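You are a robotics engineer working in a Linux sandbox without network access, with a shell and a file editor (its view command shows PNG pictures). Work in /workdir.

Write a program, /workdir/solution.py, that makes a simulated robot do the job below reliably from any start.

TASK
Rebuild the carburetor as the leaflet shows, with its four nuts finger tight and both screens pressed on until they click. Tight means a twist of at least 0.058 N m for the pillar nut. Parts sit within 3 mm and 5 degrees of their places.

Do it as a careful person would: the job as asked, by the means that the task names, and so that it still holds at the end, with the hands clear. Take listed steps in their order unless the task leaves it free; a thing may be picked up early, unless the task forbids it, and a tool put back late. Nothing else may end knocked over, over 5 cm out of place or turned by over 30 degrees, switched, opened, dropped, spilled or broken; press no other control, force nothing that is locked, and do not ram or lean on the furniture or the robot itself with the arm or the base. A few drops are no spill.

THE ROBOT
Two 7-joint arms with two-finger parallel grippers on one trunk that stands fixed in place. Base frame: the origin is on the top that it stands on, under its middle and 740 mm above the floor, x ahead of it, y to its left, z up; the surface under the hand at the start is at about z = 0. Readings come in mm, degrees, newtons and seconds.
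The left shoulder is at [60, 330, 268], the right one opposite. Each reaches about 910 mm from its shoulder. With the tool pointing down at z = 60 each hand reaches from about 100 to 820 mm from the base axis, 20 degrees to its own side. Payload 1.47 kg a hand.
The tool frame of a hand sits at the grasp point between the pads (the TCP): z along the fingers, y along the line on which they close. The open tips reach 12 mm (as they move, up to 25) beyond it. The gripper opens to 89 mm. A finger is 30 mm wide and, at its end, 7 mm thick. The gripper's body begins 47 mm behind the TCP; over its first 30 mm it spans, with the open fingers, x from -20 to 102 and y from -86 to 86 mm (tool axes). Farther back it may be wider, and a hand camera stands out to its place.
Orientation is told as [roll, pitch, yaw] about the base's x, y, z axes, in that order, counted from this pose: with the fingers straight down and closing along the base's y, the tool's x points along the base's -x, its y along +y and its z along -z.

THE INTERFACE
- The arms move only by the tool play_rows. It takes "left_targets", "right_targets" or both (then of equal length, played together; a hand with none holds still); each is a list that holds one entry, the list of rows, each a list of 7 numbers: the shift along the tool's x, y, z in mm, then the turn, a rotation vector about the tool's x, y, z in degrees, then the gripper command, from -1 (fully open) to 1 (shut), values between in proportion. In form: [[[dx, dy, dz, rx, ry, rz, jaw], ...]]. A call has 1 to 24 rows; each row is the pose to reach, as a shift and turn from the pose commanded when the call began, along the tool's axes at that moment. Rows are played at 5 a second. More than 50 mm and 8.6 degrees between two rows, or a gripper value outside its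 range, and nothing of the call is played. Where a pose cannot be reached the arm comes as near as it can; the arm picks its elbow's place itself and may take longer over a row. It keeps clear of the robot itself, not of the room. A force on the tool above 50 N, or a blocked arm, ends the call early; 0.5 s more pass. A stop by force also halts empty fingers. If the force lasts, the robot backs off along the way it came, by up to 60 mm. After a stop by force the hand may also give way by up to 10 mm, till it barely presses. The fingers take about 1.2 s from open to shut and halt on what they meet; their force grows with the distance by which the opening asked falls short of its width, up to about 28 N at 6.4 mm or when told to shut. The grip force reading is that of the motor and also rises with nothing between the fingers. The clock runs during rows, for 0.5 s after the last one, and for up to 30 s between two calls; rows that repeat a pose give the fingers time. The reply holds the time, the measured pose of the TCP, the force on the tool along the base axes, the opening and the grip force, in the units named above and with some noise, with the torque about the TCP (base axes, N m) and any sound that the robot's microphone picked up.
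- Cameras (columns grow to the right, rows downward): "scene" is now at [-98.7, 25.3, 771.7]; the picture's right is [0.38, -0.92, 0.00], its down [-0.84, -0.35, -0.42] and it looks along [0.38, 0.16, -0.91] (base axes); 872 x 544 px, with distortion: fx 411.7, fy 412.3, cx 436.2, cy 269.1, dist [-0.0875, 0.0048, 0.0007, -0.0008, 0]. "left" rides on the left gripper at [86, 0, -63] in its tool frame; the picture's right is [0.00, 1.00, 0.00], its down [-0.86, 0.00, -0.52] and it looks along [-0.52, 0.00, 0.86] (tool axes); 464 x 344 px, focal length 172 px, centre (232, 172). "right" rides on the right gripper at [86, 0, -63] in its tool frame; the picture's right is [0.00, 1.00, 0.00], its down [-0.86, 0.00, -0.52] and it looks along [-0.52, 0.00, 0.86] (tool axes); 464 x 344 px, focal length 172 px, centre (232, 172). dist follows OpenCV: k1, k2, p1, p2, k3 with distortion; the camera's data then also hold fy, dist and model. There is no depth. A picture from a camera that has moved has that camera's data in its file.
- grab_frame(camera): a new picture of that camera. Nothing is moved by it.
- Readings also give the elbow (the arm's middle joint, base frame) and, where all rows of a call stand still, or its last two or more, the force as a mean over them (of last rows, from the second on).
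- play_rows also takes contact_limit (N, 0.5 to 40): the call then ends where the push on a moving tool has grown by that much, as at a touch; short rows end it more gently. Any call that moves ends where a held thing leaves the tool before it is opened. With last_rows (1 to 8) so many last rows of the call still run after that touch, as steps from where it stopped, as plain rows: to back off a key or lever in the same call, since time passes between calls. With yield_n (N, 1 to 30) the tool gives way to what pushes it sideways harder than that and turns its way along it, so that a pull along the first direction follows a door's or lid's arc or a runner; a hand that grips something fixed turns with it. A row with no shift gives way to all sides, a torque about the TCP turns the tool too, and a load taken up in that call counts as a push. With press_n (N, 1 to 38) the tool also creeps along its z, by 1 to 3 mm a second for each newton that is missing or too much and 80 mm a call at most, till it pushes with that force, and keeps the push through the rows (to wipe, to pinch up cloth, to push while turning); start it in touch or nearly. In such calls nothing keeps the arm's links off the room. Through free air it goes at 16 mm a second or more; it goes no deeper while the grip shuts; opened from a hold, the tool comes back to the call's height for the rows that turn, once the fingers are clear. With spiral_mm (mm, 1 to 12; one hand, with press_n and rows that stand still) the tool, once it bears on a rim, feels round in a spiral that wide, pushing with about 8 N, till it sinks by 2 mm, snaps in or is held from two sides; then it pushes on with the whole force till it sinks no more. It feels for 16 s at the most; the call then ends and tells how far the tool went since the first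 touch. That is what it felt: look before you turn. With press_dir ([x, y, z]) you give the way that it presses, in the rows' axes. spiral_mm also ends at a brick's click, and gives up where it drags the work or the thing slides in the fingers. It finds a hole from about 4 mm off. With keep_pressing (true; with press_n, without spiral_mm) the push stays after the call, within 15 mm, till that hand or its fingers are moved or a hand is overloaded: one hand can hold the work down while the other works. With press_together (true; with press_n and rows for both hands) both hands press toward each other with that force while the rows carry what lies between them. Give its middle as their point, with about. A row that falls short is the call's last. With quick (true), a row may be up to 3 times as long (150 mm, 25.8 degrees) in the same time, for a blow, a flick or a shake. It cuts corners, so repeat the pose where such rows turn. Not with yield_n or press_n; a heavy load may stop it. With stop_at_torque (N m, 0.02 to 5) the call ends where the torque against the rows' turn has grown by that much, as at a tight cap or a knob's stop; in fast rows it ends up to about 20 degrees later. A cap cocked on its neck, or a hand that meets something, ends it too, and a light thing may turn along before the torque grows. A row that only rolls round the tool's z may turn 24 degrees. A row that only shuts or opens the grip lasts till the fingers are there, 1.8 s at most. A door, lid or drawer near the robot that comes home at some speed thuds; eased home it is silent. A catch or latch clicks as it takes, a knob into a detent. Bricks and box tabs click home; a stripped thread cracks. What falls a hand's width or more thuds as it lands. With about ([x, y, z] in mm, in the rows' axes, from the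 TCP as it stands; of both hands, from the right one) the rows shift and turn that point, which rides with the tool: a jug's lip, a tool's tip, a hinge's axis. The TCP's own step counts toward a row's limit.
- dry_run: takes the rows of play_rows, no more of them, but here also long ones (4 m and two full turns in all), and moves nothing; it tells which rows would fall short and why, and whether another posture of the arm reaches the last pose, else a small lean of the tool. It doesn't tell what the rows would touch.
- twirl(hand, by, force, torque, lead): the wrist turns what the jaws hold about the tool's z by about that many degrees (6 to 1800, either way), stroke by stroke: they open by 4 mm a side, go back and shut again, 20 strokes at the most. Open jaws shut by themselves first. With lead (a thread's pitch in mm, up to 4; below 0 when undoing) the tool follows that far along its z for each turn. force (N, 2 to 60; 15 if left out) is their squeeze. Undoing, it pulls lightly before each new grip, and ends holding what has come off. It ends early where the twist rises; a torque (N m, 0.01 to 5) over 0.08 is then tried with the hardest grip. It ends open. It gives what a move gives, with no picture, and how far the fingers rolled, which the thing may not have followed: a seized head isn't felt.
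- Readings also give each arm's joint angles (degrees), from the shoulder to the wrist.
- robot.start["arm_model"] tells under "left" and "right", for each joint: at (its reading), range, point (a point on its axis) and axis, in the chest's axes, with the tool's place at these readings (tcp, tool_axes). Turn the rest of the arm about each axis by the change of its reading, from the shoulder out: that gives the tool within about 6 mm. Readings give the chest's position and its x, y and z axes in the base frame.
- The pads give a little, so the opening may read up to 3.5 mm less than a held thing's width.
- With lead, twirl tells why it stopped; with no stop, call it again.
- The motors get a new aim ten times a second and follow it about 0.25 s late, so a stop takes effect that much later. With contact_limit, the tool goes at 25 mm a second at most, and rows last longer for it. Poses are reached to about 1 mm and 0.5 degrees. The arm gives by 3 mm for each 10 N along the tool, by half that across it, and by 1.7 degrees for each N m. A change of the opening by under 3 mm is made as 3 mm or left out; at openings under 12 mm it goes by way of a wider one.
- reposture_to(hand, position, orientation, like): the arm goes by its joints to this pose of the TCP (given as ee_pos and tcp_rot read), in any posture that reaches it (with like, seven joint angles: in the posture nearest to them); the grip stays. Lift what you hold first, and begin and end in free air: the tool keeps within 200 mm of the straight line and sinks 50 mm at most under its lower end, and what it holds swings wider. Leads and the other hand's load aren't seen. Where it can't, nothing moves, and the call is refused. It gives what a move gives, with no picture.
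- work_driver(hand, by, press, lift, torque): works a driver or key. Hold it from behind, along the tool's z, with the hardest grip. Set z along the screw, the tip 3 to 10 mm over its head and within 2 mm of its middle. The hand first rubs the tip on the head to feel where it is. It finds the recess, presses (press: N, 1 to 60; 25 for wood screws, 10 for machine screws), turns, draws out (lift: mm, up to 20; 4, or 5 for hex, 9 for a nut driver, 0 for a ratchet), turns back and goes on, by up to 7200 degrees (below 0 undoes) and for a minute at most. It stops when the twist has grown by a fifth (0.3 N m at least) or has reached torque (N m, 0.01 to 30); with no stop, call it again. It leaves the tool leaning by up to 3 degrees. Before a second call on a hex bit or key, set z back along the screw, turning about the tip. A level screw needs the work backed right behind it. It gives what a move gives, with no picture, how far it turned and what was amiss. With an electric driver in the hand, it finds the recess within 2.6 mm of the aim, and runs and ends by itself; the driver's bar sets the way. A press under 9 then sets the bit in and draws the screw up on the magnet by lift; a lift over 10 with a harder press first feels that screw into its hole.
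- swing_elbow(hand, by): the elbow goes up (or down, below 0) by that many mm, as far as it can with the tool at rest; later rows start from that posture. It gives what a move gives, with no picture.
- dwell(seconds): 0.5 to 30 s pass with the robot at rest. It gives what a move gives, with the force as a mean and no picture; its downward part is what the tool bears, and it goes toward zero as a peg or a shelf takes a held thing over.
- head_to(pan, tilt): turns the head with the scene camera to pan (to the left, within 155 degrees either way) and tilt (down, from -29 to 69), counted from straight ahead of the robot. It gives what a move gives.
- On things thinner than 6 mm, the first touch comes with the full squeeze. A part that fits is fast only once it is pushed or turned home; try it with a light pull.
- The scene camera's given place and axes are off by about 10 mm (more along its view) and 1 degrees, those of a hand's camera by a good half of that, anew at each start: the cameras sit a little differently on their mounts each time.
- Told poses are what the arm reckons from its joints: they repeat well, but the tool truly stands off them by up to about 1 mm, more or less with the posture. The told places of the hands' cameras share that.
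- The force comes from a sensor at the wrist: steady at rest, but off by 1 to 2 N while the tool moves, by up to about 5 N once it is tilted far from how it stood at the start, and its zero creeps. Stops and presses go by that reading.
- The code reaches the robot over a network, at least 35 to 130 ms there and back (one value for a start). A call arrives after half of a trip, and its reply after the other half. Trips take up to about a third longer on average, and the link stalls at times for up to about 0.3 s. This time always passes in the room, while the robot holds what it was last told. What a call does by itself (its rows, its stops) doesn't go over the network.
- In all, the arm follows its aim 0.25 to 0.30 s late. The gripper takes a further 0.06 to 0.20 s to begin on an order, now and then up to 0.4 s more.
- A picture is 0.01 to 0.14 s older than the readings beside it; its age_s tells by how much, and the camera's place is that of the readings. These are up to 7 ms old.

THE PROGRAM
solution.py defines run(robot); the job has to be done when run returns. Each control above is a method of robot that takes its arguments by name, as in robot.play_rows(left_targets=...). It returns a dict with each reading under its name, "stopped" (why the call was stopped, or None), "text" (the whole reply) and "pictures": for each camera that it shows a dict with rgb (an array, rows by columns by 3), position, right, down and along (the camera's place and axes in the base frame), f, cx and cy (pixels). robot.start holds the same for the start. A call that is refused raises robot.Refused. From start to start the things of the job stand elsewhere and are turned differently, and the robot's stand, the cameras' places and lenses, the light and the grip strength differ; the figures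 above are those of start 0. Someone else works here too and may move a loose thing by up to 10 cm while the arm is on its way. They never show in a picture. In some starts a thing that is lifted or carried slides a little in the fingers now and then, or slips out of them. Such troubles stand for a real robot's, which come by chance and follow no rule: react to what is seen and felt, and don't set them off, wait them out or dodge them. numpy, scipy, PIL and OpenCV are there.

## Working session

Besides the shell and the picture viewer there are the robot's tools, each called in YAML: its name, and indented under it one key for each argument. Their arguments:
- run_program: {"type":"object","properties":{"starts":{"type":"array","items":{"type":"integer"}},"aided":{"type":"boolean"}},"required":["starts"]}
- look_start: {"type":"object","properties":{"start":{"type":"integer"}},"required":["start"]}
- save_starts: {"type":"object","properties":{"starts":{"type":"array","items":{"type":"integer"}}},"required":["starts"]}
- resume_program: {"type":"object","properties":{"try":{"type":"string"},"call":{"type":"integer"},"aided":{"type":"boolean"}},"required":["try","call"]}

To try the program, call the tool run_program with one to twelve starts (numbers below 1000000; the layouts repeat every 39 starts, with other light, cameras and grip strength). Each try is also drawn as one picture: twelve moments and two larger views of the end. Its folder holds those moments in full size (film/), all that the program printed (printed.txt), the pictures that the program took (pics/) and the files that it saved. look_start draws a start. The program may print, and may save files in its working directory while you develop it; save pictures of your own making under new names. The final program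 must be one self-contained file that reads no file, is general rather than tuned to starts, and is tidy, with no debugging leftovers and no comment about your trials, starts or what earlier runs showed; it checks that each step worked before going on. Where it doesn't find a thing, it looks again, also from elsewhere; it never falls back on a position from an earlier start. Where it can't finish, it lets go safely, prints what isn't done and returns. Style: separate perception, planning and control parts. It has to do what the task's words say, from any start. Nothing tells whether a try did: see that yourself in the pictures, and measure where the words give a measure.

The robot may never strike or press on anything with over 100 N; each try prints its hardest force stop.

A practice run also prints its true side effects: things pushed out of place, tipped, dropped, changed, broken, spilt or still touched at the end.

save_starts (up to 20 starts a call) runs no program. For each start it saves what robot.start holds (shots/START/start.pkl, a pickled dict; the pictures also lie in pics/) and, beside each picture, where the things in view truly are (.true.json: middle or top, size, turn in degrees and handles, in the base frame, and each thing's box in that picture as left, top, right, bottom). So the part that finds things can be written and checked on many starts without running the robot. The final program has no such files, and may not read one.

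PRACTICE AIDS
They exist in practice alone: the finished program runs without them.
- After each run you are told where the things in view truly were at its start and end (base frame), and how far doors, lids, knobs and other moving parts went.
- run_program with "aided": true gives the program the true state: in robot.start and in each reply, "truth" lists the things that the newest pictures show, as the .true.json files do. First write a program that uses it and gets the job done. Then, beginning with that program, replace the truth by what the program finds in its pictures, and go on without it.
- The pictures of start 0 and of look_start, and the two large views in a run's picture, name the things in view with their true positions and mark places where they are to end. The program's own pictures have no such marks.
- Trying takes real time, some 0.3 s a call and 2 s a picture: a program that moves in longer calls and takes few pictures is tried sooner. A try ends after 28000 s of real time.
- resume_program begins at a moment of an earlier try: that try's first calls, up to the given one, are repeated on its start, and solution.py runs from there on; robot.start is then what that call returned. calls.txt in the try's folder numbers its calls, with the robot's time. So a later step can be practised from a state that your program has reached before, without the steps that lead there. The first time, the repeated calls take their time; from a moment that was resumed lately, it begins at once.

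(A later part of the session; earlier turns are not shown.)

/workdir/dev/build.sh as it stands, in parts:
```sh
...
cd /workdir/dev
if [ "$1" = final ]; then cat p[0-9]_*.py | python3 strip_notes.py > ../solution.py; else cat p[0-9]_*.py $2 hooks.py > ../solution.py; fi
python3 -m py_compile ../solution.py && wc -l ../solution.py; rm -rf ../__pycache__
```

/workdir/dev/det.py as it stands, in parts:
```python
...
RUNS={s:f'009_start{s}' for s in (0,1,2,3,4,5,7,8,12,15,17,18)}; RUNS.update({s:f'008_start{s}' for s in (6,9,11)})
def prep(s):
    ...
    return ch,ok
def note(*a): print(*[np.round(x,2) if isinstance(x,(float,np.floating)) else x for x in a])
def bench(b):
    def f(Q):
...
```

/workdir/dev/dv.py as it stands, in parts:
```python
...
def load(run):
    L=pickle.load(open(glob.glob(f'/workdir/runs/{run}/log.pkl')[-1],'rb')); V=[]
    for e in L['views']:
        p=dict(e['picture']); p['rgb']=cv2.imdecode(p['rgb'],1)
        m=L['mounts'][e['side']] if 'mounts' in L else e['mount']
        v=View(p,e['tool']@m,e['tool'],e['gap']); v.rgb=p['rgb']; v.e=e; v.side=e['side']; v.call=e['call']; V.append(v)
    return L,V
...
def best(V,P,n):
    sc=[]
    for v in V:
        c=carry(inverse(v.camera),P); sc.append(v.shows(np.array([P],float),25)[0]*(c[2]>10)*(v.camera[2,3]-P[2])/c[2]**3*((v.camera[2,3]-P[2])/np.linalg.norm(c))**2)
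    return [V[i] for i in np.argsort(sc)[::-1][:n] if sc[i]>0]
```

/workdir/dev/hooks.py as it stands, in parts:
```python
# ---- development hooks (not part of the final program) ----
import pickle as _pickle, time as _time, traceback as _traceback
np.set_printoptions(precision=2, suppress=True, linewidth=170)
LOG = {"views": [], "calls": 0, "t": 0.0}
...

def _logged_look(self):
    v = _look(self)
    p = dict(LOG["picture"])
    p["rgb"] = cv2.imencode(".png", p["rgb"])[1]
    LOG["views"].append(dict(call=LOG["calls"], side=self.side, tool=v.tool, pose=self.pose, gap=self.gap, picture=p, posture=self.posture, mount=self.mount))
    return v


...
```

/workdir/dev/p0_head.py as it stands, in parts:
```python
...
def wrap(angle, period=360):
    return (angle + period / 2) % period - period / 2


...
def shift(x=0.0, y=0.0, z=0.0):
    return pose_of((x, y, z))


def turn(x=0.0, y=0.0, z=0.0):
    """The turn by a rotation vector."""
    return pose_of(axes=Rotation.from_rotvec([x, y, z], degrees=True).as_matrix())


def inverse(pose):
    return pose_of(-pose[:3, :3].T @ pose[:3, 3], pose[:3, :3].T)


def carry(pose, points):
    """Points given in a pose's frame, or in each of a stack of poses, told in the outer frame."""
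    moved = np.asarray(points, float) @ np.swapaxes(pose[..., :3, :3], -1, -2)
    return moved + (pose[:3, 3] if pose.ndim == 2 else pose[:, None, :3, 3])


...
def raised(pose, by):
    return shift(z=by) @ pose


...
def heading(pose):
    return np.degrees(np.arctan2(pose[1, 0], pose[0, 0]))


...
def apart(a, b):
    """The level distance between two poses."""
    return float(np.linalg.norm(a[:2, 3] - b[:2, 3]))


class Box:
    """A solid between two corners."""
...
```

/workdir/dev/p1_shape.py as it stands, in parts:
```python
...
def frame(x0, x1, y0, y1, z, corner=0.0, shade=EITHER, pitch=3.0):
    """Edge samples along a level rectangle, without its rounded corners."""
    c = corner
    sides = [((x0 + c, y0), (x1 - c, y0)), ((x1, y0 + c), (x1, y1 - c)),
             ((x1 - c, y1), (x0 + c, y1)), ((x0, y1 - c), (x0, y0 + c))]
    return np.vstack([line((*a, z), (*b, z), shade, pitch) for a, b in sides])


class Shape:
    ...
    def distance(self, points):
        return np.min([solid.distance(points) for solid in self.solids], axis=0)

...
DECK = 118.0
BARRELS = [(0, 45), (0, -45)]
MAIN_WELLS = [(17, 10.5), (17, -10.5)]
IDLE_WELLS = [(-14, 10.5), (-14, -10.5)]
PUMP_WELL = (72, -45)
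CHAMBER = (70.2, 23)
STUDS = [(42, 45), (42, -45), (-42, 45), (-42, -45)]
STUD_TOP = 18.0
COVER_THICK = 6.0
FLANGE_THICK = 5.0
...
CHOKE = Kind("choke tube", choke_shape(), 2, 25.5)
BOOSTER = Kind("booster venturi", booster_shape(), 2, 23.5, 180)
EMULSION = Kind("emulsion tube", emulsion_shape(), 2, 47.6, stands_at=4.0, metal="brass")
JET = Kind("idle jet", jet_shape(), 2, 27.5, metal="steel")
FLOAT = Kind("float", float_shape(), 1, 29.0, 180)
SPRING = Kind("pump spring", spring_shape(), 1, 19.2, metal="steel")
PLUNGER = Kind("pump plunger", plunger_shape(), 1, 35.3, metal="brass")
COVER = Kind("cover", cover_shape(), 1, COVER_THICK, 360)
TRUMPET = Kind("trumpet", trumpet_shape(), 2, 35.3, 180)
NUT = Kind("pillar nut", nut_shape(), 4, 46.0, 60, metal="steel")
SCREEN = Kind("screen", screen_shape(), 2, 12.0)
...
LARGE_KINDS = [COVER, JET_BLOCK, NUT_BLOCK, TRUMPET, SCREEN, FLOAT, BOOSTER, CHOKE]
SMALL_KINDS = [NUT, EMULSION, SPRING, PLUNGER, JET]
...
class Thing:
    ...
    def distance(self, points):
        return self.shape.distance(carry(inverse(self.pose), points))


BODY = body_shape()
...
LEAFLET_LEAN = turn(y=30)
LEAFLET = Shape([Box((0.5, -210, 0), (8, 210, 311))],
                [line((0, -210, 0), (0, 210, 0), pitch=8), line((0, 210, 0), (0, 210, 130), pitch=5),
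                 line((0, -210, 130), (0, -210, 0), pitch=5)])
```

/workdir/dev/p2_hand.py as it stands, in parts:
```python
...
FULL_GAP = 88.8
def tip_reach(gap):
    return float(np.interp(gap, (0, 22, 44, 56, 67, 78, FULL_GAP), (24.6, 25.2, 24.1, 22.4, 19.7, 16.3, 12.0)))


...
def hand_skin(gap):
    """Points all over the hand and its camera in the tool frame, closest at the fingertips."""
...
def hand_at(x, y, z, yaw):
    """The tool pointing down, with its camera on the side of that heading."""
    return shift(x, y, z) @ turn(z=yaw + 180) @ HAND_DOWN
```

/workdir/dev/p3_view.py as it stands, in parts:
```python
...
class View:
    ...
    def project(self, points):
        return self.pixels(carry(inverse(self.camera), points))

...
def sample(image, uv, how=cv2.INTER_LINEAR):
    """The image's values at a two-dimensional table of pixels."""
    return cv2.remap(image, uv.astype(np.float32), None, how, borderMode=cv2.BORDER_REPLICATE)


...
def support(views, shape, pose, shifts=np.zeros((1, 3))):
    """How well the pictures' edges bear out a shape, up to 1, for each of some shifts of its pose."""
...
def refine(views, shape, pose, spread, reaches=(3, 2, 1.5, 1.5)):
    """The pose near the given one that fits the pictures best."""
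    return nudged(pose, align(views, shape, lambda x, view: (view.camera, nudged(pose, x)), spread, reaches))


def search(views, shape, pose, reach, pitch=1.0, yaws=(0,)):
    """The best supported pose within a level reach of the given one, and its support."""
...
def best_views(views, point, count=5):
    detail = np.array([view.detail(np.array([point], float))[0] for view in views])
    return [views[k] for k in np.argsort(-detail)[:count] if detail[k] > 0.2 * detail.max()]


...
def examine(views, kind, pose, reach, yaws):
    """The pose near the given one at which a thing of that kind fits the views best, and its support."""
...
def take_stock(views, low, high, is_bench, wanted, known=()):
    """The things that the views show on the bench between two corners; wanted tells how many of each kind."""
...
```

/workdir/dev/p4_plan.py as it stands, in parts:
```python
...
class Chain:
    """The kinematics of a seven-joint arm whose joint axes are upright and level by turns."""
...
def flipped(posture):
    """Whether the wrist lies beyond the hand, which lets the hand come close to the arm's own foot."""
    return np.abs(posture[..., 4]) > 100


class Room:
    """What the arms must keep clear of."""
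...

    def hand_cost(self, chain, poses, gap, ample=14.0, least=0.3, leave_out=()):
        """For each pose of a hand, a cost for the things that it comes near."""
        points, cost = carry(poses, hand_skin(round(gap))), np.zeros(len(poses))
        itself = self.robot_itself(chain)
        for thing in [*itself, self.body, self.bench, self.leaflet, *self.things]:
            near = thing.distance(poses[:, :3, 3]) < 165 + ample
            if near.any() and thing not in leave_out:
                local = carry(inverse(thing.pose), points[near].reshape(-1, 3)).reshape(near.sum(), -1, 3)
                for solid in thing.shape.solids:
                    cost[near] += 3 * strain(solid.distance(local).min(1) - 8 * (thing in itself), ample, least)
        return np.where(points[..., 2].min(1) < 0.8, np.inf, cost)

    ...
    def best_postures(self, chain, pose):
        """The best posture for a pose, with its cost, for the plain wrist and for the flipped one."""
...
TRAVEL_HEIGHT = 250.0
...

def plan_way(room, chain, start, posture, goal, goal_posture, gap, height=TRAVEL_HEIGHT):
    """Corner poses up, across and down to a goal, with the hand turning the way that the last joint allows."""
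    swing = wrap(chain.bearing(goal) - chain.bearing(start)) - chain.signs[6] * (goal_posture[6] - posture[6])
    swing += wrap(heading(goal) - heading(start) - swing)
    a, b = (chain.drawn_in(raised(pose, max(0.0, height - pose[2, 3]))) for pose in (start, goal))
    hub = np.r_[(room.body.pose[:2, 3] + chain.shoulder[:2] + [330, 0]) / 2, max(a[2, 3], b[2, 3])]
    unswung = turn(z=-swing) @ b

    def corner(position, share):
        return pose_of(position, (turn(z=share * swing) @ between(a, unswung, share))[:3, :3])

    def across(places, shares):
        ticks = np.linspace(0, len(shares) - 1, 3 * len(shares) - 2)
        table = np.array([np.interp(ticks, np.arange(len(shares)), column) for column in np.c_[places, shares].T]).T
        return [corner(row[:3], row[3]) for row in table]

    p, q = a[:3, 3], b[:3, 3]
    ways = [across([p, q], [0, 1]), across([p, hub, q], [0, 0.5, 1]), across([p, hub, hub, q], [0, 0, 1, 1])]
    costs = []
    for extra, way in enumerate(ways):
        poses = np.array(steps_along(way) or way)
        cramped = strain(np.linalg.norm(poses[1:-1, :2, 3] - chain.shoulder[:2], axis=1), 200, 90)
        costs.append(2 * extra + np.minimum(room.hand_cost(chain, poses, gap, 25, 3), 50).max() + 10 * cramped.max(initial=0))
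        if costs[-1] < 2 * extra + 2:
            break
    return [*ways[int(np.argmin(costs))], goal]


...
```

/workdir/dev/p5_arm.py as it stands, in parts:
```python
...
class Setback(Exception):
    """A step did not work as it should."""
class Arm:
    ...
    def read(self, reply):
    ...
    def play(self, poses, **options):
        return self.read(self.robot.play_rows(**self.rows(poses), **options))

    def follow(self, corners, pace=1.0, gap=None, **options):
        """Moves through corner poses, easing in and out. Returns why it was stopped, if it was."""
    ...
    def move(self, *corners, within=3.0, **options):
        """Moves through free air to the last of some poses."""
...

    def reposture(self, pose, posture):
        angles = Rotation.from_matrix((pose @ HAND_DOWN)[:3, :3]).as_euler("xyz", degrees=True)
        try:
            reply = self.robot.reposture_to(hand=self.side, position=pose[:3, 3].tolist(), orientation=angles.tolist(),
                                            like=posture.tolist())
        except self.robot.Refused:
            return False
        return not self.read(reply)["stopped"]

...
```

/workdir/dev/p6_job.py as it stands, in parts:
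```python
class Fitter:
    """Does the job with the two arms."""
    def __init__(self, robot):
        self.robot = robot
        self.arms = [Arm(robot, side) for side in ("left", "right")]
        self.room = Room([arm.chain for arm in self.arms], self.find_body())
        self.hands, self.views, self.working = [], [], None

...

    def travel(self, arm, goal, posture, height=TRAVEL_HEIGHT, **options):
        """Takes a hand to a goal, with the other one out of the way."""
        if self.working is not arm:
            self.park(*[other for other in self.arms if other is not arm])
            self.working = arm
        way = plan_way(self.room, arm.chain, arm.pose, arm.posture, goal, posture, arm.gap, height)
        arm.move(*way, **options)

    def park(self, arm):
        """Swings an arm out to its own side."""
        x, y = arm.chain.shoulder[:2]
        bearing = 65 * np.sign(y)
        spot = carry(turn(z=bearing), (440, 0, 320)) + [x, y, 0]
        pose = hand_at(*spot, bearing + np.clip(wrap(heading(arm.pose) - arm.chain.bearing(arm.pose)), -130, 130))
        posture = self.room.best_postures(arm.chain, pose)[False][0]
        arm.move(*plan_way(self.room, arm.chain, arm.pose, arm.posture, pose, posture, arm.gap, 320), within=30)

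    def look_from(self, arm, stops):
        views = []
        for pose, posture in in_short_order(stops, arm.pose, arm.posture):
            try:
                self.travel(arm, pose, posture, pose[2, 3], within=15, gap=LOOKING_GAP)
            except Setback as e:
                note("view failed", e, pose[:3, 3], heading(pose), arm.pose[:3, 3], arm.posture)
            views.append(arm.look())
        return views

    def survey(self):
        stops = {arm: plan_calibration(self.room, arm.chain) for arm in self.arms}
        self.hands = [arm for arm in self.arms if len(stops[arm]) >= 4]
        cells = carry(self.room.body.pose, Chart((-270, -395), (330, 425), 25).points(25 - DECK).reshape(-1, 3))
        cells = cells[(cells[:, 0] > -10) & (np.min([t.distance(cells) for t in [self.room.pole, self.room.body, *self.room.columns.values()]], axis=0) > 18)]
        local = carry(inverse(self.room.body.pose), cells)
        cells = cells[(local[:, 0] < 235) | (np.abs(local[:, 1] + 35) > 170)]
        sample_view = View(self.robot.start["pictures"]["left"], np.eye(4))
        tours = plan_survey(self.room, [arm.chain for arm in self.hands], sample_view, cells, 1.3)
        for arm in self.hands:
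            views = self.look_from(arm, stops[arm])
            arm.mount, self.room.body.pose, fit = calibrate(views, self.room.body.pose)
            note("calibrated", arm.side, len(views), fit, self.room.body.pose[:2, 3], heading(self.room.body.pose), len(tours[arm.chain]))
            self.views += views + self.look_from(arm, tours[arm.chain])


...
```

```bash
cd /workdir/dev
python3 - <<'E'
p=open('p4_plan.py').read()
p=p.replace('''    def hand_cost(self, chain, poses, gap, ample=14.0, least=0.3, leave_out=()):
        """For each pose of a hand, a cost for the things that it comes near."""
        points, cost = carry(poses, hand_skin(round(gap))), np.zeros(len(poses))
''','''    def is_bench(self, points):
        """Which level places a loose part may stand on."""
        local, places = carry(inverse(self.body.pose), points), points * [1, 1, 0] + [0, 0, 10]
        free = (local[..., 1] > -405) & (local[..., 0] < 360) & (points[..., 0] > 15)
        free &= (np.abs(local[..., 0] - 18) > 69) | (np.abs(local[..., 1]) > 89)
        sheet = carry(inverse(self.leaflet.pose), places)
        free &= (sheet[..., 0] < -8) | (np.abs(sheet[..., 1]) > 205)
        for thing in [self.pole, *self.columns.values()]:
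            free &= thing.distance(places) > 6
        return free

    def hand_cost(self, chain, poses, gap, ample=14.0, least=0.3, leave_out=(), load=np.zeros((0, 3))):
        """For each pose of a hand, with the points of its load, a cost for the things that it comes near."""
        points, cost = carry(poses, np.vstack([hand_skin(round(gap)), load])), np.zeros(len(poses))
''')
p=p.replace('''def plan_way(room, chain, start, posture, goal, goal_posture, gap, height=TRAVEL_HEIGHT):''','''def plan_way(room, chain, start, posture, goal, goal_posture, gap, height=TRAVEL_HEIGHT, load=np.zeros((0, 3))):''')
p=p.replace('''room.hand_cost(chain, poses, gap, 25, 3), 50)''','''room.hand_cost(chain, poses, gap, 25, 3, load=load), 50)''')
p+='''@dataclass(frozen=True)
class Hold:
    """How a kind of part is held from above."""
    width: float          # between the pads
    level: float          # of the fingertips above the part's foot
    yaws: tuple = tuple(range(0, 360, 15))
    along: float = 0.0


HOLDS = {CHOKE: Hold(36.6, 19), BOOSTER: Hold(36.6, 17, (0, 15, 30, 150, 165, 180, 195, 210, 330, 345)),
         EMULSION: Hold(10, 40), JET: Hold(8, 20), FLOAT: Hold(28, 21, (0, 180)), SPRING: Hold(15, 13),
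         PLUNGER: Hold(10.6, 27), COVER: Hold(22, 11, (0, 180), 21), TRUMPET: Hold(49.2, 23),
         NUT: Hold(12, 34.5, tuple(range(0, 360, 60))), SCREEN: Hold(56, 3)}
SPARE_GAP = 13.0


@dataclass(frozen=True, eq=False)
class Seat:
    """Where a part goes on the body: the heights are those of its foot."""
    kind: Kind
    at: tuple
    enters: float         # where it meets the rim or the studs
    left_at: float        # where the hand lets go of it

    def pose(self, body, z):
        return body @ shift(*self.at, z)


def seats_in_order():
    """The leaflet's steps, each with its seats."""
    def holes(kind, places):
        return [Seat(kind, at, 0.0, 1.5 - HOLDS[kind].level) for at in places]

    on_cover = COVER_THICK + FLANGE_THICK
    return [holes(CHOKE, BARRELS), holes(BOOSTER, BARRELS), holes(EMULSION, MAIN_WELLS), holes(JET, IDLE_WELLS),
            holes(FLOAT, [CHAMBER]), holes(SPRING, [PUMP_WELL]), holes(PLUNGER, [PUMP_WELL]),
            [Seat(COVER, (0, 0), STUD_TOP, 0.0)], [Seat(TRUMPET, at, STUD_TOP, COVER_THICK) for at in BARRELS],
            [Seat(NUT, at, STUD_TOP, on_cover) for at in STUDS], [Seat(SCREEN, at, COVER_THICK + 36, COVER_THICK + 30) for at in BARRELS]]


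@dataclass
class Transfer:
    """One way to take a part from where it is to a goal."""
    cost: float
    chain: Chain
    grip: np.ndarray      # the tool's pose in the part's frame
    pick_posture: np.ndarray
    goal: np.ndarray      # the part's pose at the end
    goal_posture: np.ndarray


def grips_from_above(kind):
    hold = HOLDS[kind]
    return [hand_at(hold.along, 0, hold.level + tip_reach(hold.width), yaw) for yaw in hold.yaws]


def plan_transfers(room, wrists, part, grips, goals):
    """The ways to take a part to one of some poses, best first. wrists gives the cost of each arm and wrist."""
    gap, known = HOLDS[part.kind].width + SPARE_GAP, {}

    def reach(chain, pose):
        key = chain, (pose.round(2) + 0.0).tobytes()
        if key not in known:
            near = room.hand_cost(chain, np.array([pose, raised(pose, 70)]), gap, leave_out=[part]).max()
            postures = room.best_postures(chain, pose) if near < np.inf else {}
            known[key] = [(flip, posture, cost + near) for flip, (posture, cost) in postures.items()]
        return known[key]

    found = []
    for chain in {chain for chain, _ in wrists}:
        for grip in grips:
            for flip, posture, cost in reach(chain, part.pose @ grip):
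                for goal in goals:
                    for end_flip, end_posture, end_cost in reach(chain, goal @ grip):
                        detour = 3 * (flip != end_flip) + abs(end_posture[6] - posture[6]) / 240
                        found.append(Transfer(cost + end_cost + wrists[chain, flip] + detour,
                                              chain, grip, posture, goal, end_posture))
    return sorted(found, key=lambda transfer: transfer.cost)


def plan_wrist_change(room, chain, pose, posture):
    """An open spot near a pose at which both wrists are at ease: the pose, and the posture for each wrist."""
    spots = []
    for bearing in np.sign(chain.shoulder[1]) * np.array([-20, 10, 40, 70]):
        for swing in (-90, -45, 0, 45, 90):
            spot = hand_at(*carry(turn(z=bearing), (340, 0, 320)) + chain.shoulder * [1, 1, 0], bearing + swing)
            postures = room.best_postures(chain, spot)
            if len(postures) == 2:
                cost = postures[True][1] + postures[False][1] + room.hand_cost(chain, spot[None], 60, 120, 40)[0]
                cost += apart(spot, pose) / 300 + abs(postures[bool(flipped(posture))][0][6] - posture[6]) / 240
                spots.append((cost, spot, {flip: best[0] for flip, best in postures.items()}))
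    return [spot[1:] for spot in sorted(spots, key=lambda spot: spot[0])]


'''
open('p4_plan.py','w').write(p)

p=open('p5_arm.py').read()
p=p.replace('''    def reposture(self''','''    def set_gap(self, gap):
        self.jaw = 1 - 2 * min(gap / FULL_GAP, 1.0)
        self.play([self.pose])

    def reposture(self''')
open('p5_arm.py','w').write(p)

p=open('p6_job.py').read()
a=p.index('    def travel(self'); b=p.index('    def park')
p=p[:a]+'''    def travel(self, arm, goal, posture, height=TRAVEL_HEIGHT, load=np.zeros((0, 3)), **options):
        """Takes a hand to a goal, with the other one out of the way."""
        if self.working is not arm:
            self.park(*[other for other in self.arms if other is not arm])
            self.working = arm
        if flipped(posture) != flipped(arm.posture):
            self.change_wrist(arm, goal, load)
        way = plan_way(self.room, arm.chain, arm.pose, arm.posture, goal, posture, arm.gap, height, load)
        arm.move(*way, **options)

    def change_wrist(self, arm, near, load=np.zeros((0, 3))):
        flip = bool(flipped(arm.posture))
        for spot, postures in plan_wrist_change(self.room, arm.chain, near, arm.posture)[:4]:
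            way = plan_way(self.room, arm.chain, arm.pose, arm.posture, spot, postures[flip], arm.gap, 300, load)
            arm.move(*way, within=30)
            if arm.reposture(spot, postures[not flip]) and flipped(arm.posture) != flip:
                return
        raise Setback(f"the {arm.side} wrist can't be turned over")

'''+p[b:]
p=p.replace('''        x, y = arm.chain.shoulder[:2]
        bearing = 65 * np.sign(y)''','''        x, y = arm.chain.shoulder[:2]
        bearing = 65 * np.sign(y)''').replace('''posture = self.room.best_postures(arm.chain, pose)[False][0]
        arm.move(''','''if flipped(arm.posture):
            self.change_wrist(arm, pose)
        posture = self.room.best_postures(arm.chain, pose)[False][0]
        arm.move(''')
p=p.replace("views.append(arm.look())","views.append(self.look(arm))")
p=p[:p.index('            self.views += views +')]+'''            self.white[arm] = np.median(np.vstack([
                sample(view.tone, view.project(carry(self.room.body.pose, BARE_DECK))[None])[0] for view in views]), axis=0)
            for view in views:
                view.white, view.screens = self.white[arm], view.screens[:6] + self.room.screens()
            self.views += views + self.look_from(arm, tours[arm.chain])
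        self.room.leaflet = Thing(LEAFLET, find_leaflet(self.views, self.room.body.pose))
        middle = self.room.body.pose[:2, 3]
        self.room.things = take_stock(self.views, np.maximum(middle + (-300, -420), (0, -2000)), middle + (370, 450),
                                      self.room.is_bench, {kind: kind.count for kind in LARGE_KINDS + SMALL_KINDS})
        note("found", len(self.room.things), "leaflet", carry(inverse(self.room.body.pose), self.room.leaflet.pose[:3, 3]))

    def look(self, arm):
        view = arm.look()
        view.screens += self.room.screens()
        view.white = self.white.get(arm)
        return view

    def fit(self, seat):
        kind, hold = seat.kind, HOLDS[seat.kind]
        wrists = {(arm.chain, flip): 1.5 * (arm is not self.working) + 1.5 * (flip != flipped(arm.posture)) + 0.5 * flip
                  for arm in self.hands for flip in (False, True)}
        end = seat.pose(self.room.body.pose, seat.left_at)
        goals = [end @ turn(z=yaw) for yaw in range(0, 360, kind.period if kind.period > 60 else 15)]
        plans = [(plan, part) for part in self.room.things if part.kind is kind and part not in self.fitted
                 for plan in plan_transfers(self.room, wrists, part, grips_from_above(kind), goals)[:1]]
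        if not plans:
            raise Setback(f"no {kind.name} can be reached")
        plan, part = min(plans, key=lambda pair: pair[0].cost)
        arm = next(arm for arm in self.arms if arm.chain is plan.chain)
        note("PLAN", kind.name, part.pose[:2, 3], arm.side, plan.cost, plan.pick_posture.round(), plan.goal_posture.round())
        held = self.pick(arm, part, plan)
        self.place(arm, part, held, plan, seat)
        self.fitted.append(part)

    def pick(self, arm, part, plan):
        kind, hold = part.kind, HOLDS[part.kind]
        top = kind.level - hold.level
        self.travel(arm, raised(part.pose @ plan.grip, top + 85), plan.pick_posture, gap=hold.width + SPARE_GAP, within=6)
        views = [self.look(arm)]
        yaws = range(-6, 7, 2) if kind.period else (0,)
        pose, score = examine(views, kind, part.pose, 6, yaws)
        arm.move(raised(pose @ plan.grip, top + 16))
        views.append(self.look(arm))
        pose2, score2 = examine(views, kind, pose, 2, yaws)
        note(" seen", pose[:3, 3] - part.pose[:3, 3], score, pose2[:3, 3] - part.pose[:3, 3], score2, wrap(heading(pose2) - heading(part.pose)), arm.posture.round())
        part.pose = shift(*pose2[:2, 3], part.pose[2, 3] if kind is EMULSION else 0) @ turn(z=heading(pose2))
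        grasp = part.pose @ plan.grip
        arm.move(raised(grasp, top + 5), within=0.7)
        stopped = arm.follow([grasp], pace=0.1, contact_limit=4)
        if stopped:
            raise Setback(f"the fingers met something at the {kind.name}")
        held = inverse(arm.pose) @ part.pose
        held[1, 3] = 0
        arm.set_gap(0)
        note(" gripped", arm.gap, arm.force, (inverse(grasp) @ arm.pose)[:3, 3])
        if not hold.width - 4.5 < arm.gap < hold.width + 2.5:
            raise Setback(f"the {kind.name} isn't between the fingers")
        self.room.things.remove(part)
        arm.move(raised(arm.pose, 30), pace=0.3)
        self.look(arm)
        return held

    def place(self, arm, part, held, plan, seat):
        kind, hold = part.kind, HOLDS[part.kind]

        def aim(body, z):
            return body @ inverse(self.room.body.pose) @ raised(plan.goal, z - seat.left_at) @ inverse(held)

        body = self.room.body.pose
        self.travel(arm, aim(body, max(seat.enters, STUD_TOP) + 10), plan.goal_posture)
        view = self.look(arm)
        body = refine([view], BODY, body, (1.5, 1.5, 0.5, 0, 0, 0.5))
        seen = refine([view], kind.shape, view.tool @ held, (1, 1, 0.3, 0, 0, 2 * bool(kind.period)), (2, 1.5))
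        note(" hover", body[:3, 3] - self.room.body.pose[:3, 3], wrap(heading(body) - heading(self.room.body.pose)), support([view], BODY, body)[0],
             "held", (inverse(view.tool) @ seen)[:3, 3] - held[:3, 3], wrap(heading(seen) - heading(view.tool @ held)), support([view], kind.shape, seen)[0], arm.gap, arm.posture.round())
        arm.move(aim(body, seat.enters + 3), within=0.4)
        self.look(arm)
        stopped = arm.follow([aim(body, seat.left_at)], pace=0.04, contact_limit=4)
        foot = inverse(body) @ arm.pose @ held
        note(" lowered", stopped, foot[:3, 3] - [*seat.at, 0], arm.force)
        if stopped and foot[2, 3] > seat.enters - 3:
            reply = arm.play([arm.pose] * 2, press_n=8, spiral_mm=3)
            foot = inverse(body) @ arm.pose @ held
            note(" spiral", reply["stopped"], foot[:3, 3] - [*seat.at, 0], arm.force, reply["text"][:300])
        arm.set_gap(hold.width + 9)
        arm.move(raised(arm.pose, 45), pace=0.5)
        self.look(arm)
        part.pose = raised(plan.goal, -40 * (seat.left_at < 0))
        self.room.things.append(part)


def run(robot):
    fitter = Fitter(robot)
    fitter.survey()
    work(fitter)


def work(fitter):
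    for seat in [seat for step in seats_in_order() for seat in step][len(fitter.fitted):13]:
        note("checkpoint")
        fitter.fit(seat)


'''
p=p.replace("self.hands, self.views, self.working = [], [], None","self.hands, self.views, self.working, self.white, self.fitted = [], [], None, {}, []")
open('p6_job.py','w').write(p)

p=open('p4_plan.py').read()
p=p.replace('''    def is_bench(self''','''    def screens(self):
        """Boxes that hide what lies behind them, each with the way into its frame."""
        boxes = [(inverse(self.body.pose), Box((-52, -74, -DECK), (92, 74, -3))), (np.eye(4), Box((-40, -25, 0), (28, 25, 330)))]
        return boxes + [(inverse(column.pose), Box((-45, -45, 0), (45, 45, 300))) for column in self.columns.values()]

    def is_bench(self''')
open('p4_plan.py','w').write(p)
p=open('p1_shape.py').read()
p=p.replace("STUD_TOP = 18.0","BARE_DECK = [(38, 0, 0), (-35, 0, 0), (38, 20, 0), (-35, 20, 0), (45, -20, 0)]\nSTUD_TOP = 18.0")
open('p1_shape.py','w').write(p)
p=open('p3_view.py').read()
p+='''

def find_leaflet(views, body):
    """The pose of the leaflet that leans behind the body."""
    foot = body @ shift(238, -35, -DECK)
    close = [view for y in (195, -195) for view in best_views(views, carry(foot, (0, y, 0)), 4)]
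    starts = [search(close, LEAFLET, foot @ turn(z=yaw) @ LEAFLET_LEAN, 60, 2) for yaw in np.arange(-3, 3.1, 1)]
    return refine(close, LEAFLET, max(starts, key=lambda start: start[1])[0], (3, 3, 3, 0, 2, 2))


'''
open('p3_view.py','w').write(p)

p=open('hooks.py').read()
p=p.replace('''def note(*a):
''','''def _save_state():
    f = LOG["fitter"]
    keep = {k: v for k, v in f.__dict__.items() if k not in ("robot", "views")}

    class P(_pickle.Pickler):
        def persistent_id(self, o):
            if isinstance(o, Kind): return ("kind", o.name)
            if isinstance(o, _Spy): return ("robot", 0)
            if isinstance(o, Shape):
                for k in LARGE_KINDS + SMALL_KINDS:
                    if o is k.shape: return ("shape", k.name)
            if isinstance(o, type) and o.__name__ in globals() and globals()[o.__name__] is o and o.__module__ == __name__: return ("class", o.__name__)
            return None

        def reducer_override(self, o):
            if type(o).__module__ == __name__ and not isinstance(o, type) and type(o).__name__ != "function":
                return _copyreg._reconstructor, (type(o), object, None), o.__dict__
            return NotImplemented
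    with open(f"state_{LOG['calls']}.pkl", "wb") as out:
        P(out).dump(keep)


def resumed(robot, run, call):
    import glob
    kinds = {k.name: k for k in LARGE_KINDS + SMALL_KINDS}

    class U(_pickle.Unpickler):
        def persistent_load(self, i):
            return {"kind": lambda n: kinds[n], "shape": lambda n: kinds[n].shape, "robot": lambda n: robot, "class": lambda n: globals()[n]}[i[0]](i[1])
    f = Fitter.__new__(Fitter)
    f.__dict__.update(U(open(f"/workdir/runs/{run}/state_{call}.pkl", "rb")).load(), robot=robot, views=[])
    LOG["fitter"], LOG["calls"] = f, call
    return f


def note(*a):
    if a[0] == "checkpoint":
        return _save_state()
    if "spare" in a[0]:
        return
''').replace("import pickle as _pickle,","import copyreg as _copyreg, pickle as _pickle,")
p=p.replace('''mount=self.mount))''','''mount=self.mount, tag=LOG.get("tag")))''')
open('hooks.py','w').write(p)
E
sed -i 's/^def _logged_look(self):/def _logged_look(self):\n    LOG["tag"] = __import__("sys")._getframe(2).f_code.co_name/' hooks.py
./build.sh dev
cat > /tmp/a.py <<'E'
exec(open('det.py').read())
K={k.name:k for k in LARGE_KINDS+SMALL_KINDS}
for s in RUNS:
    st=pickle.load(open(f'/workdir/shots/{s}/start.pkl','rb'))
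    C={h:Chain(st['arm_model'][h],np.array(st['chest position'])) for h in ('left','right')}
    b,F=pickle.load(open(f'/tmp/stock{s}.pkl','rb'))
    room=Room(list(C.values()),b); room.things=[Thing(K[n].shape,p,K[n]) for n,p,_ in F]
    L,V,_=prep(s); room.leaflet=Thing(LEAFLET,find_leaflet(V,b))
    wr={(c,f):.5*f for c in C.values() for f in (False,True)}; out=[]; t0=time.time()
    for step in seats_in_order():
        seat=step[0]; kind=seat.kind; end=seat.pose(b,seat.left_at)
        goals=[end@turn(z=y) for y in range(0,360,kind.period if kind.period>60 else 15)]
        for part in [t for t in room.things if t.kind is kind]:
            P=plan_transfers(room,wr,part,grips_from_above(kind),goals)
            if not P or P[0].cost>9: out.append(f"{kind.name.split()[-1]}{part.pose[:2,3].round().astype(int)}"+(f"={P[0].cost:.0f}" if P else 'NONE'))
            room.things.remove(part)
    print(s,f'{time.time()-t0:.0f}s',b[:2,3].round(),carry(inverse(b),room.leaflet.pose[:3,3]).round(),' '.join(out))
E
python3 - < /tmp/a.py
```

```text
1503 ../solution.py
0 5s [255.  75.] [ 239.  -48. -113.] tube[87 15]NONE venturi[  97 -218]NONE nut[ 69 423]NONE
1 5s [254.  25.] [ 240.  -56. -112.] float[383  37]NONE nut[146 243]NONE
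2 5s [305.  25.] [ 243.  -12. -113.] 
3 5s [305.  25.] [ 245.    6. -113.] 
4 5s [305.  25.] [ 230.   -0. -118.] 
5 4s [305.  76.] [ 224.    8. -114.] 
7 4s [255. -25.] [ 230.    8. -118.] venturi[150 -58]NONE float[ 137 -174]NONE spring[  -8 -308]NONE
8 5s [305. 125.] [ 230.    0. -118.] venturi[283   8]NONE
12 5s [305. 225.] [ 230.   -0. -120.] nut[421 203]NONE
15 4s [304. 425.] [ 241.   -2. -114.] venturi[160 392]NONE jet[417 360]NONE
17 4s [305. 325.] [ 230.    7. -118.] screen[438 275]NONE
18 4s [305. 325.] [ 228.  -47. -114.] jet[245 323]NONE
6 5s [255. 275.] [ 229.  -16. -117.] 
9 5s [255. -25.] [ 230.    1. -117.] 
11 5s [305. 425.] [ 230.   12. -116.] venturi[162 296]NONE
```

run_program:
  starts: [4,6]

```text
start 4: the program ran to its end; ended at 375 s after 228 calls; force stops 0; side effects: none; picture: runs/010_start4/film.png
truly, at the start (base frame, mm): choke tube middle [182.0, 100.0, 13.0], turned 1.0 degrees; choke tube middle [210.0, -162.0, 13.0], turned 136.0 degrees; booster venturi middle [111.0, 36.0, 12.0], turned 149.0 degrees; booster venturi middle [506.0, -262.0, 12.0], turned -79.0 degrees; emulsion tube middle [458.0, -54.0, 28.0], turned -83.0 degrees; emulsion tube middle [464.0, -100.0, 28.0], turned -74.0 degrees; idle jet middle [310.0, -96.0, 14.0], turned -57.0 degrees; idle jet middle [436.0, -313.0, 14.0], turned -175.0 degrees; fuel float middle [322.0, -248.0, 17.0], turned 28.0 degrees; pump spring middle [277.0, -132.0, 10.0], turned -139.0 degrees; pump plunger middle [479.0, -334.0, 18.0], turned -97.0 degrees; carburetor cover middle [295.0, 224.0, 17.0], turned 91.0 degrees; air trumpet middle [572.0, 331.0, 18.0], turned 176.0 degrees; air trumpet middle [385.0, 422.0, 18.0], turned 39.0 degrees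; pillar nut middle [184.0, 362.0, 25.0], turned -11.0 degrees; pillar nut middle [176.0, 293.0, 25.0], turned -13.0 degrees
truly, at the end (base frame, mm): choke tube middle [305.0, 70.0, 80.0], turned -7.0 degrees; choke tube middle [304.0, -21.0, 80.0], turned 148.0 degrees; booster venturi middle [305.0, 70.0, 105.0], turned 90.0 degrees; booster venturi middle [305.0, -21.0, 105.0], turned -90.0 degrees; emulsion tube middle [322.0, 35.0, 93.0], turned -80.0 degrees; emulsion tube middle [322.0, 14.0, 93.0], turned -47.0 degrees; fuel float middle [176.0, -123.0, 15.0], turned 112.0 degrees; pump spring middle [277.0, -132.0, 10.0], turned -139.0 degrees; pump plunger middle [479.0, -334.0, 18.0], turned -97.0 degrees; carburetor cover middle [295.0, 224.0, 17.0], turned 91.0 degrees; air trumpet middle [572.0, 331.0, 18.0], turned 176.0 degrees; air trumpet middle [385.0, 422.0, 18.0], turned 39.0 degrees; pillar nut middle [184.0, 362.0, 25.0], turned -11.0 degrees; pillar nut middle [176.0, 293.0, 25.0], turned -13.0 degrees; pillar nut middle [425.0, 52.0, 25.0], turned -25.0 degrees; pillar nut middle [235.0, 333.0, 25.0], turned 116.0 degrees
4 [ 0.8 -0.4  0.9] [ 0.07  0.31 -0.21]
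[173 293s]  hover [0.19 0.2  0.06] -0.02 0.88 held [-0.64 -0.26 -0.06] 0.0 0.47 10.4 [ 52.  -6.   1. 127.   0.  59. -83.]
[178 303s]  lowered None [  0.62   0.33 -38.24] [ 0.8 -0.1  0.6]
[181 306s] PLAN idle jet [ 436.18 -313.18] right 2.88 [ -2.   4.   4. 148.  -1.  28. 108.] [ -0.  -1.  58. 132.   1.  48. 102.]
[186 318s]  seen [-0.44  0.14  0.02] 0.39 [-0.31  0.06 -0.04] 0.53 0.0 [  3.  -0.  -0. 148.  -0.  32. 108.]
[189 322s]  gripped 8.0 [ 0.5 -0.3  0.3] [-0.13 -0.41  0.22]
[193 328s]  hover [-0.05  0.26  0.24] 0.04 0.89 held [-0.22 -0.04 -0.01] 0.0 0.73 8.0 [ 30.  -5.  27. 128.   3.  56. 101.]
[197 334s]  lowered None [  0.19   0.27 -18.04] [ 0.1 -0.8  1.6]
[200 337s] PLAN idle jet [310.67 -95.71] right 3.7 [ 21.  -2.  22. 155.   1.  27. 132.] [ 66.  -4. -10. 136.  -1.  48. 132.]
[204 342s]  seen [-0.24  0.17  0.04] 0.5 [-0.28 -0.03 -0.03] 0.45 0.0 [ 20.  -7.  24. 155.   6.  32. 129.]
[207 346s]  gripped 8.4 [0.6 0.  0.6] [-0.24 -0.51 -0.38]
[211 351s]  hover [0.25 0.12 0.07] 0.0 0.88 held [-0.44 -0.08 -0.03] 0.0 0.64 8.4 [ 26.  -9.  29. 132.   5.  56. 127.]
[215 357s]  lowered None [ -0.29   0.24 -18.67] [0.6 0.2 0.6]
[218 360s] PLAN float [ 322.64 -247.87] right 3.06 [ 16. -14.   2. 168.   1.  26. -12.] [ 46.  10.   4. 119.  -1.  51.  51.]
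[222 366s]  seen [-0.1   0.67  0.  ] 0.85 [-0.21  0.34 -0.2 ] 0.84 -0.95 [ 35. -21. -21. 167. -13.  33.  -2.]
[225 371s]  gripped 28.0 [ 0.5 -0.3  0.4] [ 0.44 -0.26  0.  ]
Traceback (most recent call last):
  File "solution.py", line 1494, in run
    _run(_Spy(robot))
    ~~~~^^^^^^^^^^^^^
  File "solution.py", line 1385, in run
    work(fitter)
    ~~~~^^^^^^^^
  File "solution.py", line 1391, in work
    fitter.fit(seat)
    ~~~~~~~~~~^^^^^^
  File "solution.py", line 1322, in fit
    self.place(arm, part, held, plan, seat)
    ~~~~~~~~~~^^^^^^^^^^^^^^^^^^^^^^^^^^^^^
  File "solution.py", line 1360, in place
    self.travel(arm, aim(body, max(seat.enters, STUD_TOP) + 10), plan.goal_posture)
    ~~~~~~~~~~~^^^^^^^^^^^^^^^^^^^^^^^^^^^^^^^^^^^^^^^^^^^^^^^^^^^^^^^^^^^^^^^^^^^^
  File "solution.py", line 1246, in travel
    arm.move(*way, **options)
    ~~~~~~~~^^^^^^^^^^^^^^^^^
  File "solution.py", line 1180, in move
    raise Setback(f"the {self.side} arm was stopped: {stopped}")
<run_path>.Setback: the right arm was stopped: stopped in row 9 (right hand): the held thing left the tool; the commanded pose is now the measured one

[228 375s] real 645.76 cpu 27.9 wall 02:05:38

start 6: the program ran to its end; ended at 171 s after 105 calls; force stops 0; side effects: none; picture: runs/010_start6/film.png
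truly, at the start (base frame, mm): choke tube middle [126.0, -65.0, 13.0], turned -170.0 degrees; choke tube middle [410.0, -44.0, 13.0], turned 171.0 degrees; booster venturi middle [403.0, 271.0, 12.0], turned -144.0 degrees; booster venturi middle [228.0, 121.0, 12.0], turned -178.0 degrees; emulsion tube middle [410.0, 186.0, 28.0], turned -86.0 degrees; emulsion tube middle [413.0, 140.0, 28.0], turned -77.0 degrees; idle jet middle [464.0, 286.0, 14.0], turned 136.0 degrees; idle jet middle [218.0, 71.0, 14.0], turned 120.0 degrees; fuel float middle [71.0, 156.0, 17.0], turned -144.0 degrees; pump spring middle [261.0, -38.0, 10.0], turned -167.0 degrees; pump plunger middle [294.0, 122.0, 18.0], turned -4.0 degrees; carburetor cover middle [125.0, 476.0, 17.0], turned 90.0 degrees; air trumpet middle [274.0, 529.0, 18.0], turned -100.0 degrees; air trumpet middle [366.0, 656.0, 18.0], turned -110.0 degrees; pillar nut middle [327.0, 393.0, 25.0], turned 153.0 degrees; pillar nut middle [66.0, 578.0, 25.0], turned 49.0 degrees
truly, at the end (base frame, mm): choke tube middle [255.0, 320.0, 80.0], turned -148.0 degrees; booster venturi middle [403.0, 271.0, 12.0], turned -144.0 degrees; booster venturi middle [176.0, 163.0, 12.0], turned 178.0 degrees; idle jet middle [464.0, 286.0, 14.0], turned 136.0 degrees; idle jet middle [218.0, 71.0, 14.0], turned 120.0 degrees; fuel float middle [71.0, 156.0, 17.0], turned -144.0 degrees; pump spring middle [261.0, -38.0, 10.0], turned -167.0 degrees; pump plunger middle [294.0, 122.0, 18.0], turned -4.0 degrees; carburetor cover middle [125.0, 476.0, 17.0], turned 90.0 degrees; air trumpet middle [274.0, 529.0, 18.0], turned -100.0 degrees; air trumpet middle [366.0, 656.0, 18.0], turned -110.0 degrees; pillar nut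 middle [327.0, 393.0, 25.0], turned 153.0 degrees; gauze screen middle [571.0, 596.0, 12.0], turned -32.0 degrees; gauze screen middle [336.0, 1.0, 12.0], turned 23.0 degrees; jet block middle [415.0, 117.0, 11.0], turned -86.0 degrees; bridge nut middle [255.0, -155.0, 9.0], turned 90.0 degrees
s] found 22 leaflet [ 229.39  -15.23 -117.04]
[61 93s] PLAN choke tube [409.98 -45.54] left 2.97 [ 45.  24.   2. 118.  -1.  37.  33.] [  3. -59.   0. 174.   0.  65.  33.]
[65 115s]  seen [ 0.01 -0.99 -0.2 ] 0.7 [-0.76  0.07 -0.64] 0.77 0.0 [ 26.  23.  22. 117. -13.  42.  41.]
[68 119s]  gripped 37.6 [-0.1 -0.1  0.5] [ 0.31 -0.67 -0.33]
[72 125s]  hover [0.09 0.36 0.16] 0.02 0.79 held [0.6  0.04 0.13] 0.0 0.78 37.6 [  5. -62.  -2. 167.  -1.  74.  34.]
[75 130s]  lowered None [ -0.2   -0.25 -17.86] [ 0.  -0.2 -0.4]
[78 132s] PLAN choke tube [124.9  -65.67] left 2.71 [ 32.  11.  47. 143. -17.  30.  63.] [ 27. -50.   1. 170.   0.  60.  57.]
[82 138s]  seen [ 0.14  0.32 -0.34] 0.86 [-0.14  0.64 -0.32] 0.88 0.0 [ 26.   7.  54. 143. -11.  34.  59.]
[85 143s]  gripped 37.6 [0.  0.  0.6] [ 0.11  0.72 -0.43]
[89 148s]  hover [-0.23  0.17 -0.37] 0.17 0.86 held [0.81 0.24 0.11] 0.0 0.75 37.6 [ 11. -54.  15. 164.  12.  71.  45.]
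[93 153s]  lowered stopped in row 6 (left hand): the force on the tool changed by as much as was asked; the commanded pose now lies on the row's line, as far along as the tool got [ 0.81  0.5  -2.03] [-0.6  0.   0.4]
[94 156s]  spiral stopped in row 2 (left hand): it sank and bears again, or is held from two sides; the commanded pose is now the measured one [ -0.51   0.23 -18.93] [ 0.7 -0.1  0.3] t: 156.1
left_ee_pos: [254.5, 229.9, 142.4]
left_tcp_rot: [0.1, 0.1, -149.4]
left_ft_force: [0.7, -0.1, 0.3]
left_mean force: [-1.31, 0.07, 4.24]
left_ft_torque: [-0.02, -0.02, 0.01]
left_finger_gap: 37.6
left_gripper_force: 27.9
left_joint angles: [11.9, -52.1, 16.8, 170.4, 15.0, 61.2, 45.7]
left_e
[97 159s] PLAN booster venturi [227.35 119.77] left 3.18 [ 52. -15.  -1. 169.  -1.  25.  -6.] [  3. -59.   0. 174.   0.  65.  33.]
[101 165s]  seen [0.36 0.37 0.15] 0.86 [0.42 0.34 0.27] 0.43 -0.21 [ 40. -21.  14. 169.  10.  32. -14.]
[105 171s]  gripped 0.0 [-0.2 -0.1  0. ] [ 0.11  0.03 -0.73]
Traceback (most recent call last):
  File "solution.py", line 1494, in run
    _run(_Spy(robot))
    ~~~~^^^^^^^^^^^^^
  File "solution.py", line 1385, in run
    work(fitter)
    ~~~~^^^^^^^^
  File "solution.py", line 1391, in work
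    fitter.fit(seat)
    ~~~~~~~~~~^^^^^^
  File "solution.py", line 1321, in fit
    held = self.pick(arm, part, plan)
  File "solution.py", line 1347, in pick
    raise Setback(f"the {kind.name} isn't between the fingers")
<run_path>.Setback: the booster venturi isn't between the fingers

[105 171s] real 279.97 cpu 21.39 wall 01:59:32
```

View /workdir/runs/010_start4/film.png

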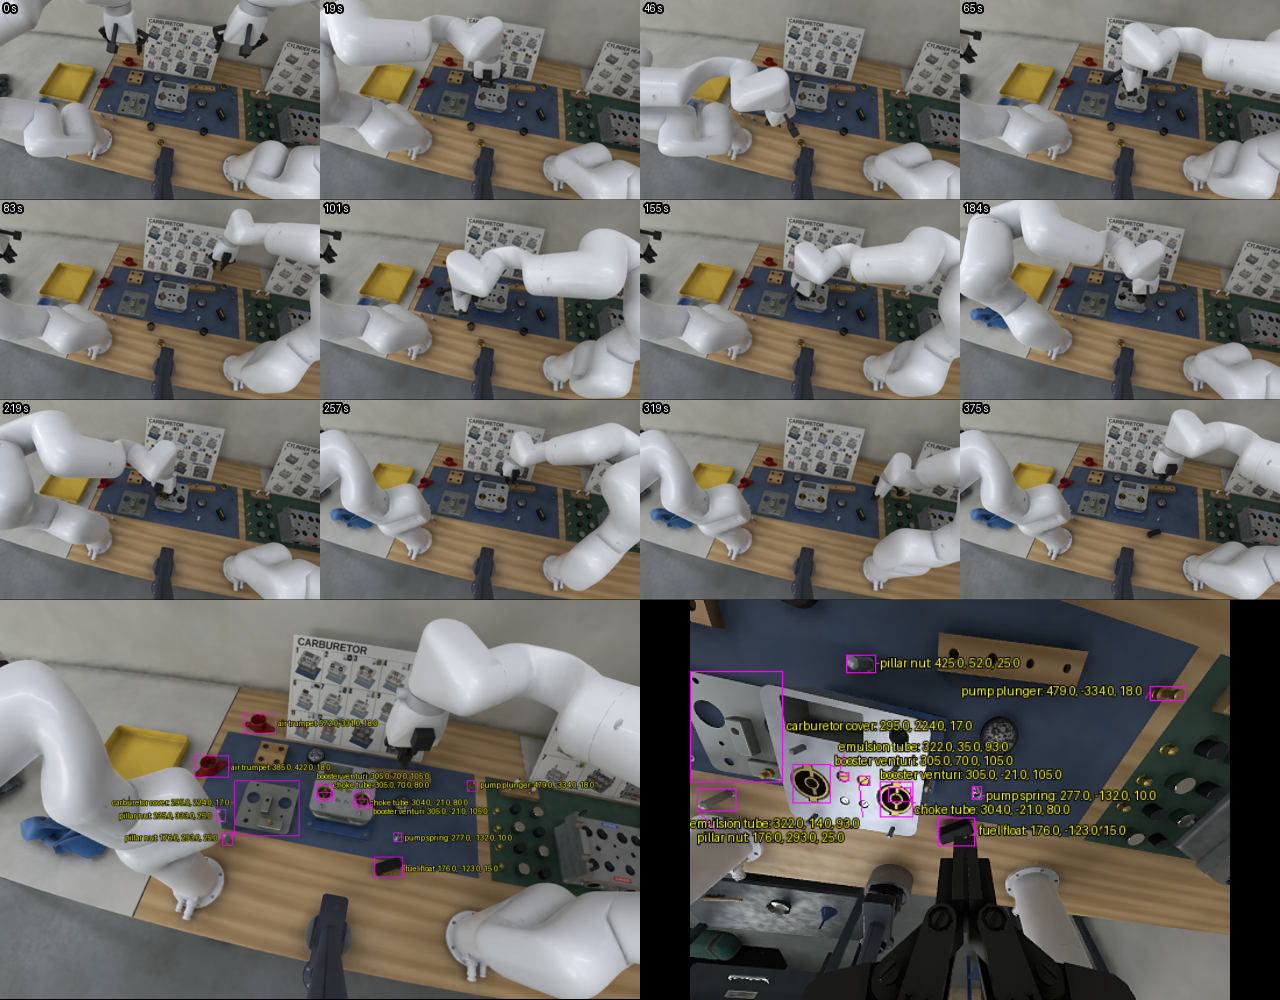

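```bash
cd /workdir; grep -v PLAN runs/010_start4/printed.txt | head -34 | cut -c1-150; tail -5 runs/010_start4/calls.txt; ls runs/010_start4 | head -20 | tr '\n' ' '
```

```text
[11 22s] calibrated left 5 0.94 [305.97  25.71] 0.09 12
[46 74s] calibrated right 5 0.95 [305.45  24.98] -0.21 9
[64 101s] found 22 leaflet [ 230.98   -0.36 -118.84]
[68 123s]  seen [-0.64 -0.34  0.18] 0.85 [-0.63 -0.43  0.59] 0.85 0.0 [ 77.  11.  -3. 133.   1.  36. -92.]
[71 127s]  gripped 38.0 [ 0.6 -0.6  1. ] [0.6  0.4  0.57]
[75 132s]  hover [ 0.15  0.09 -0.04] 0.14 0.74 held [ 0.46  0.13 -0.15] 0.0 0.68 38.0 [ 65.   2.  -7. 121.   0.  57. -91.]
[79 136s]  lowered stopped in row 6 (right hand): the force on the tool changed by as much as was asked; the commanded pose now lies on the row's line
[80 154s]  spiral None [  0.01  -0.55 -18.25] [2.  2.7 4.3] t: 154.5
left_ee_pos: [245.5, 728.8, 321.4]
left_tcp_rot: [0.2, -0.3, 114.9]
left_ft_force: [0.0, -0.3, 0.1]
left_mean force: [0.02, -0.47, 0.16]
left_ft_torque: [0.04, 0.0, 0.0]
left_finger_gap: 29.6
left_gripper_force: 0.1
left_joint angles: [18.4, -28.5, -67.0, 108.7, -26.6, 84.0, -107.9]
left_el
[90 173s]  seen [ 1.29 -0.44 -0.64] 0.84 [ 1.77 -0.47 -1.43] 0.81 0.0 [ 50.  24.  24. 117. -14.  42. -98.]
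[94 178s]  gripped 38.0 [-0.1  0.2  0.6] [ 0.67  0.41 -0.03]
[98 183s]  hover [ 0.53  0.59 -0.02] 0.3 0.76 held [1.64 0.01 0.28] 0.0 0.75 38.0 [  34.   -6.   20.  130.    2.   56. -112.]
[101 188s]  lowered None [  0.46   0.01 -17.38] [ 0.   0.  -0.2]
[109 202s]  seen [ 0.13 -0.34  0.1 ] 0.74 [ 0.   -0.26  0.39] 0.74 0.54 [  9. -49.  78. 158.  62.  56.  79.]
[113 208s]  gripped 38.0 [ 0.3 -0.7  0.3] [-0.18  0.22 -0.33]
[117 214s]  hover [0.41 0.71 0.42] 0.41 0.88 held [-0.07 -0.12  0.1 ] -0.4 0.82 38.0 [ 11. -22.  34. 142.  14.  58.  20.]
[121 219s]  lowered None [  1.02  -0.12 -15.52] [-0.2  0.1  0.1]
[129 233s]  seen [-0.28 -0.15  0.06] 0.89 [-0.23 -0.34  0.39] 0.88 -0.17 [ 30.  13. -22. 132.   8.  36.  22.]
[132 237s]  gripped 36.8 [ 1.1 -0.7  1.4] [-0.42 -0.01 -0.73]
[136 243s]  hover [-0.   -0.01 -0.33] 0.01 0.82 held [ 0.04  0.04 -0.07] 0.03 0.79 36.8 [ 46. -11.   5. 136.   1.  56.  81.]
[140 249s]  lowered None [ -0.22  -0.71 -15.27] [ 0.9 -0.5  0.2]
[147 257s]  seen [-0.56 -0.44 -0.  ] 0.47 [-0.66 -0.67  0.04] 0.57 0.0 [ 43.  14.  -8. 124.   3.  42.  18.]
[150 261s]  gripped 10.4 [ 0.5 -0.3  0.6] [ 0.2   0.2  -0.84]
[154 266s]  hover [ 0.08  0.16 -0.  ] 0.01 0.87 held [-0.11  0.11  0.  ] 0.0 0.52 10.4 [ 50.  -2.   4. 122.   0.  60.  25.]
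[159 275s]  lowered None [  0.12   0.09 -38.62] [ 0.5 -0.6  0.8]
[166 284s]  seen [-0.55  2.48  0.01] 0.29 [ 0.07 -0.63  0.14] 0.39 0.0 [ 43.  11. -13. 128.   4.  41. -78.]
224 369.4 s play_rows
225 370.8 s play_rows
226 372.6 s play_rows
227 372.6 s grab_frame
228 375.0 s play_rows
calls.txt film film.png log.pkl pics printed.txt solution.py state_104.pkl state_124.pkl state_143.pkl state_162.pkl state_181.pkl state_200.pkl state_218.pkl state_64.pkl state_84.pkl 
```

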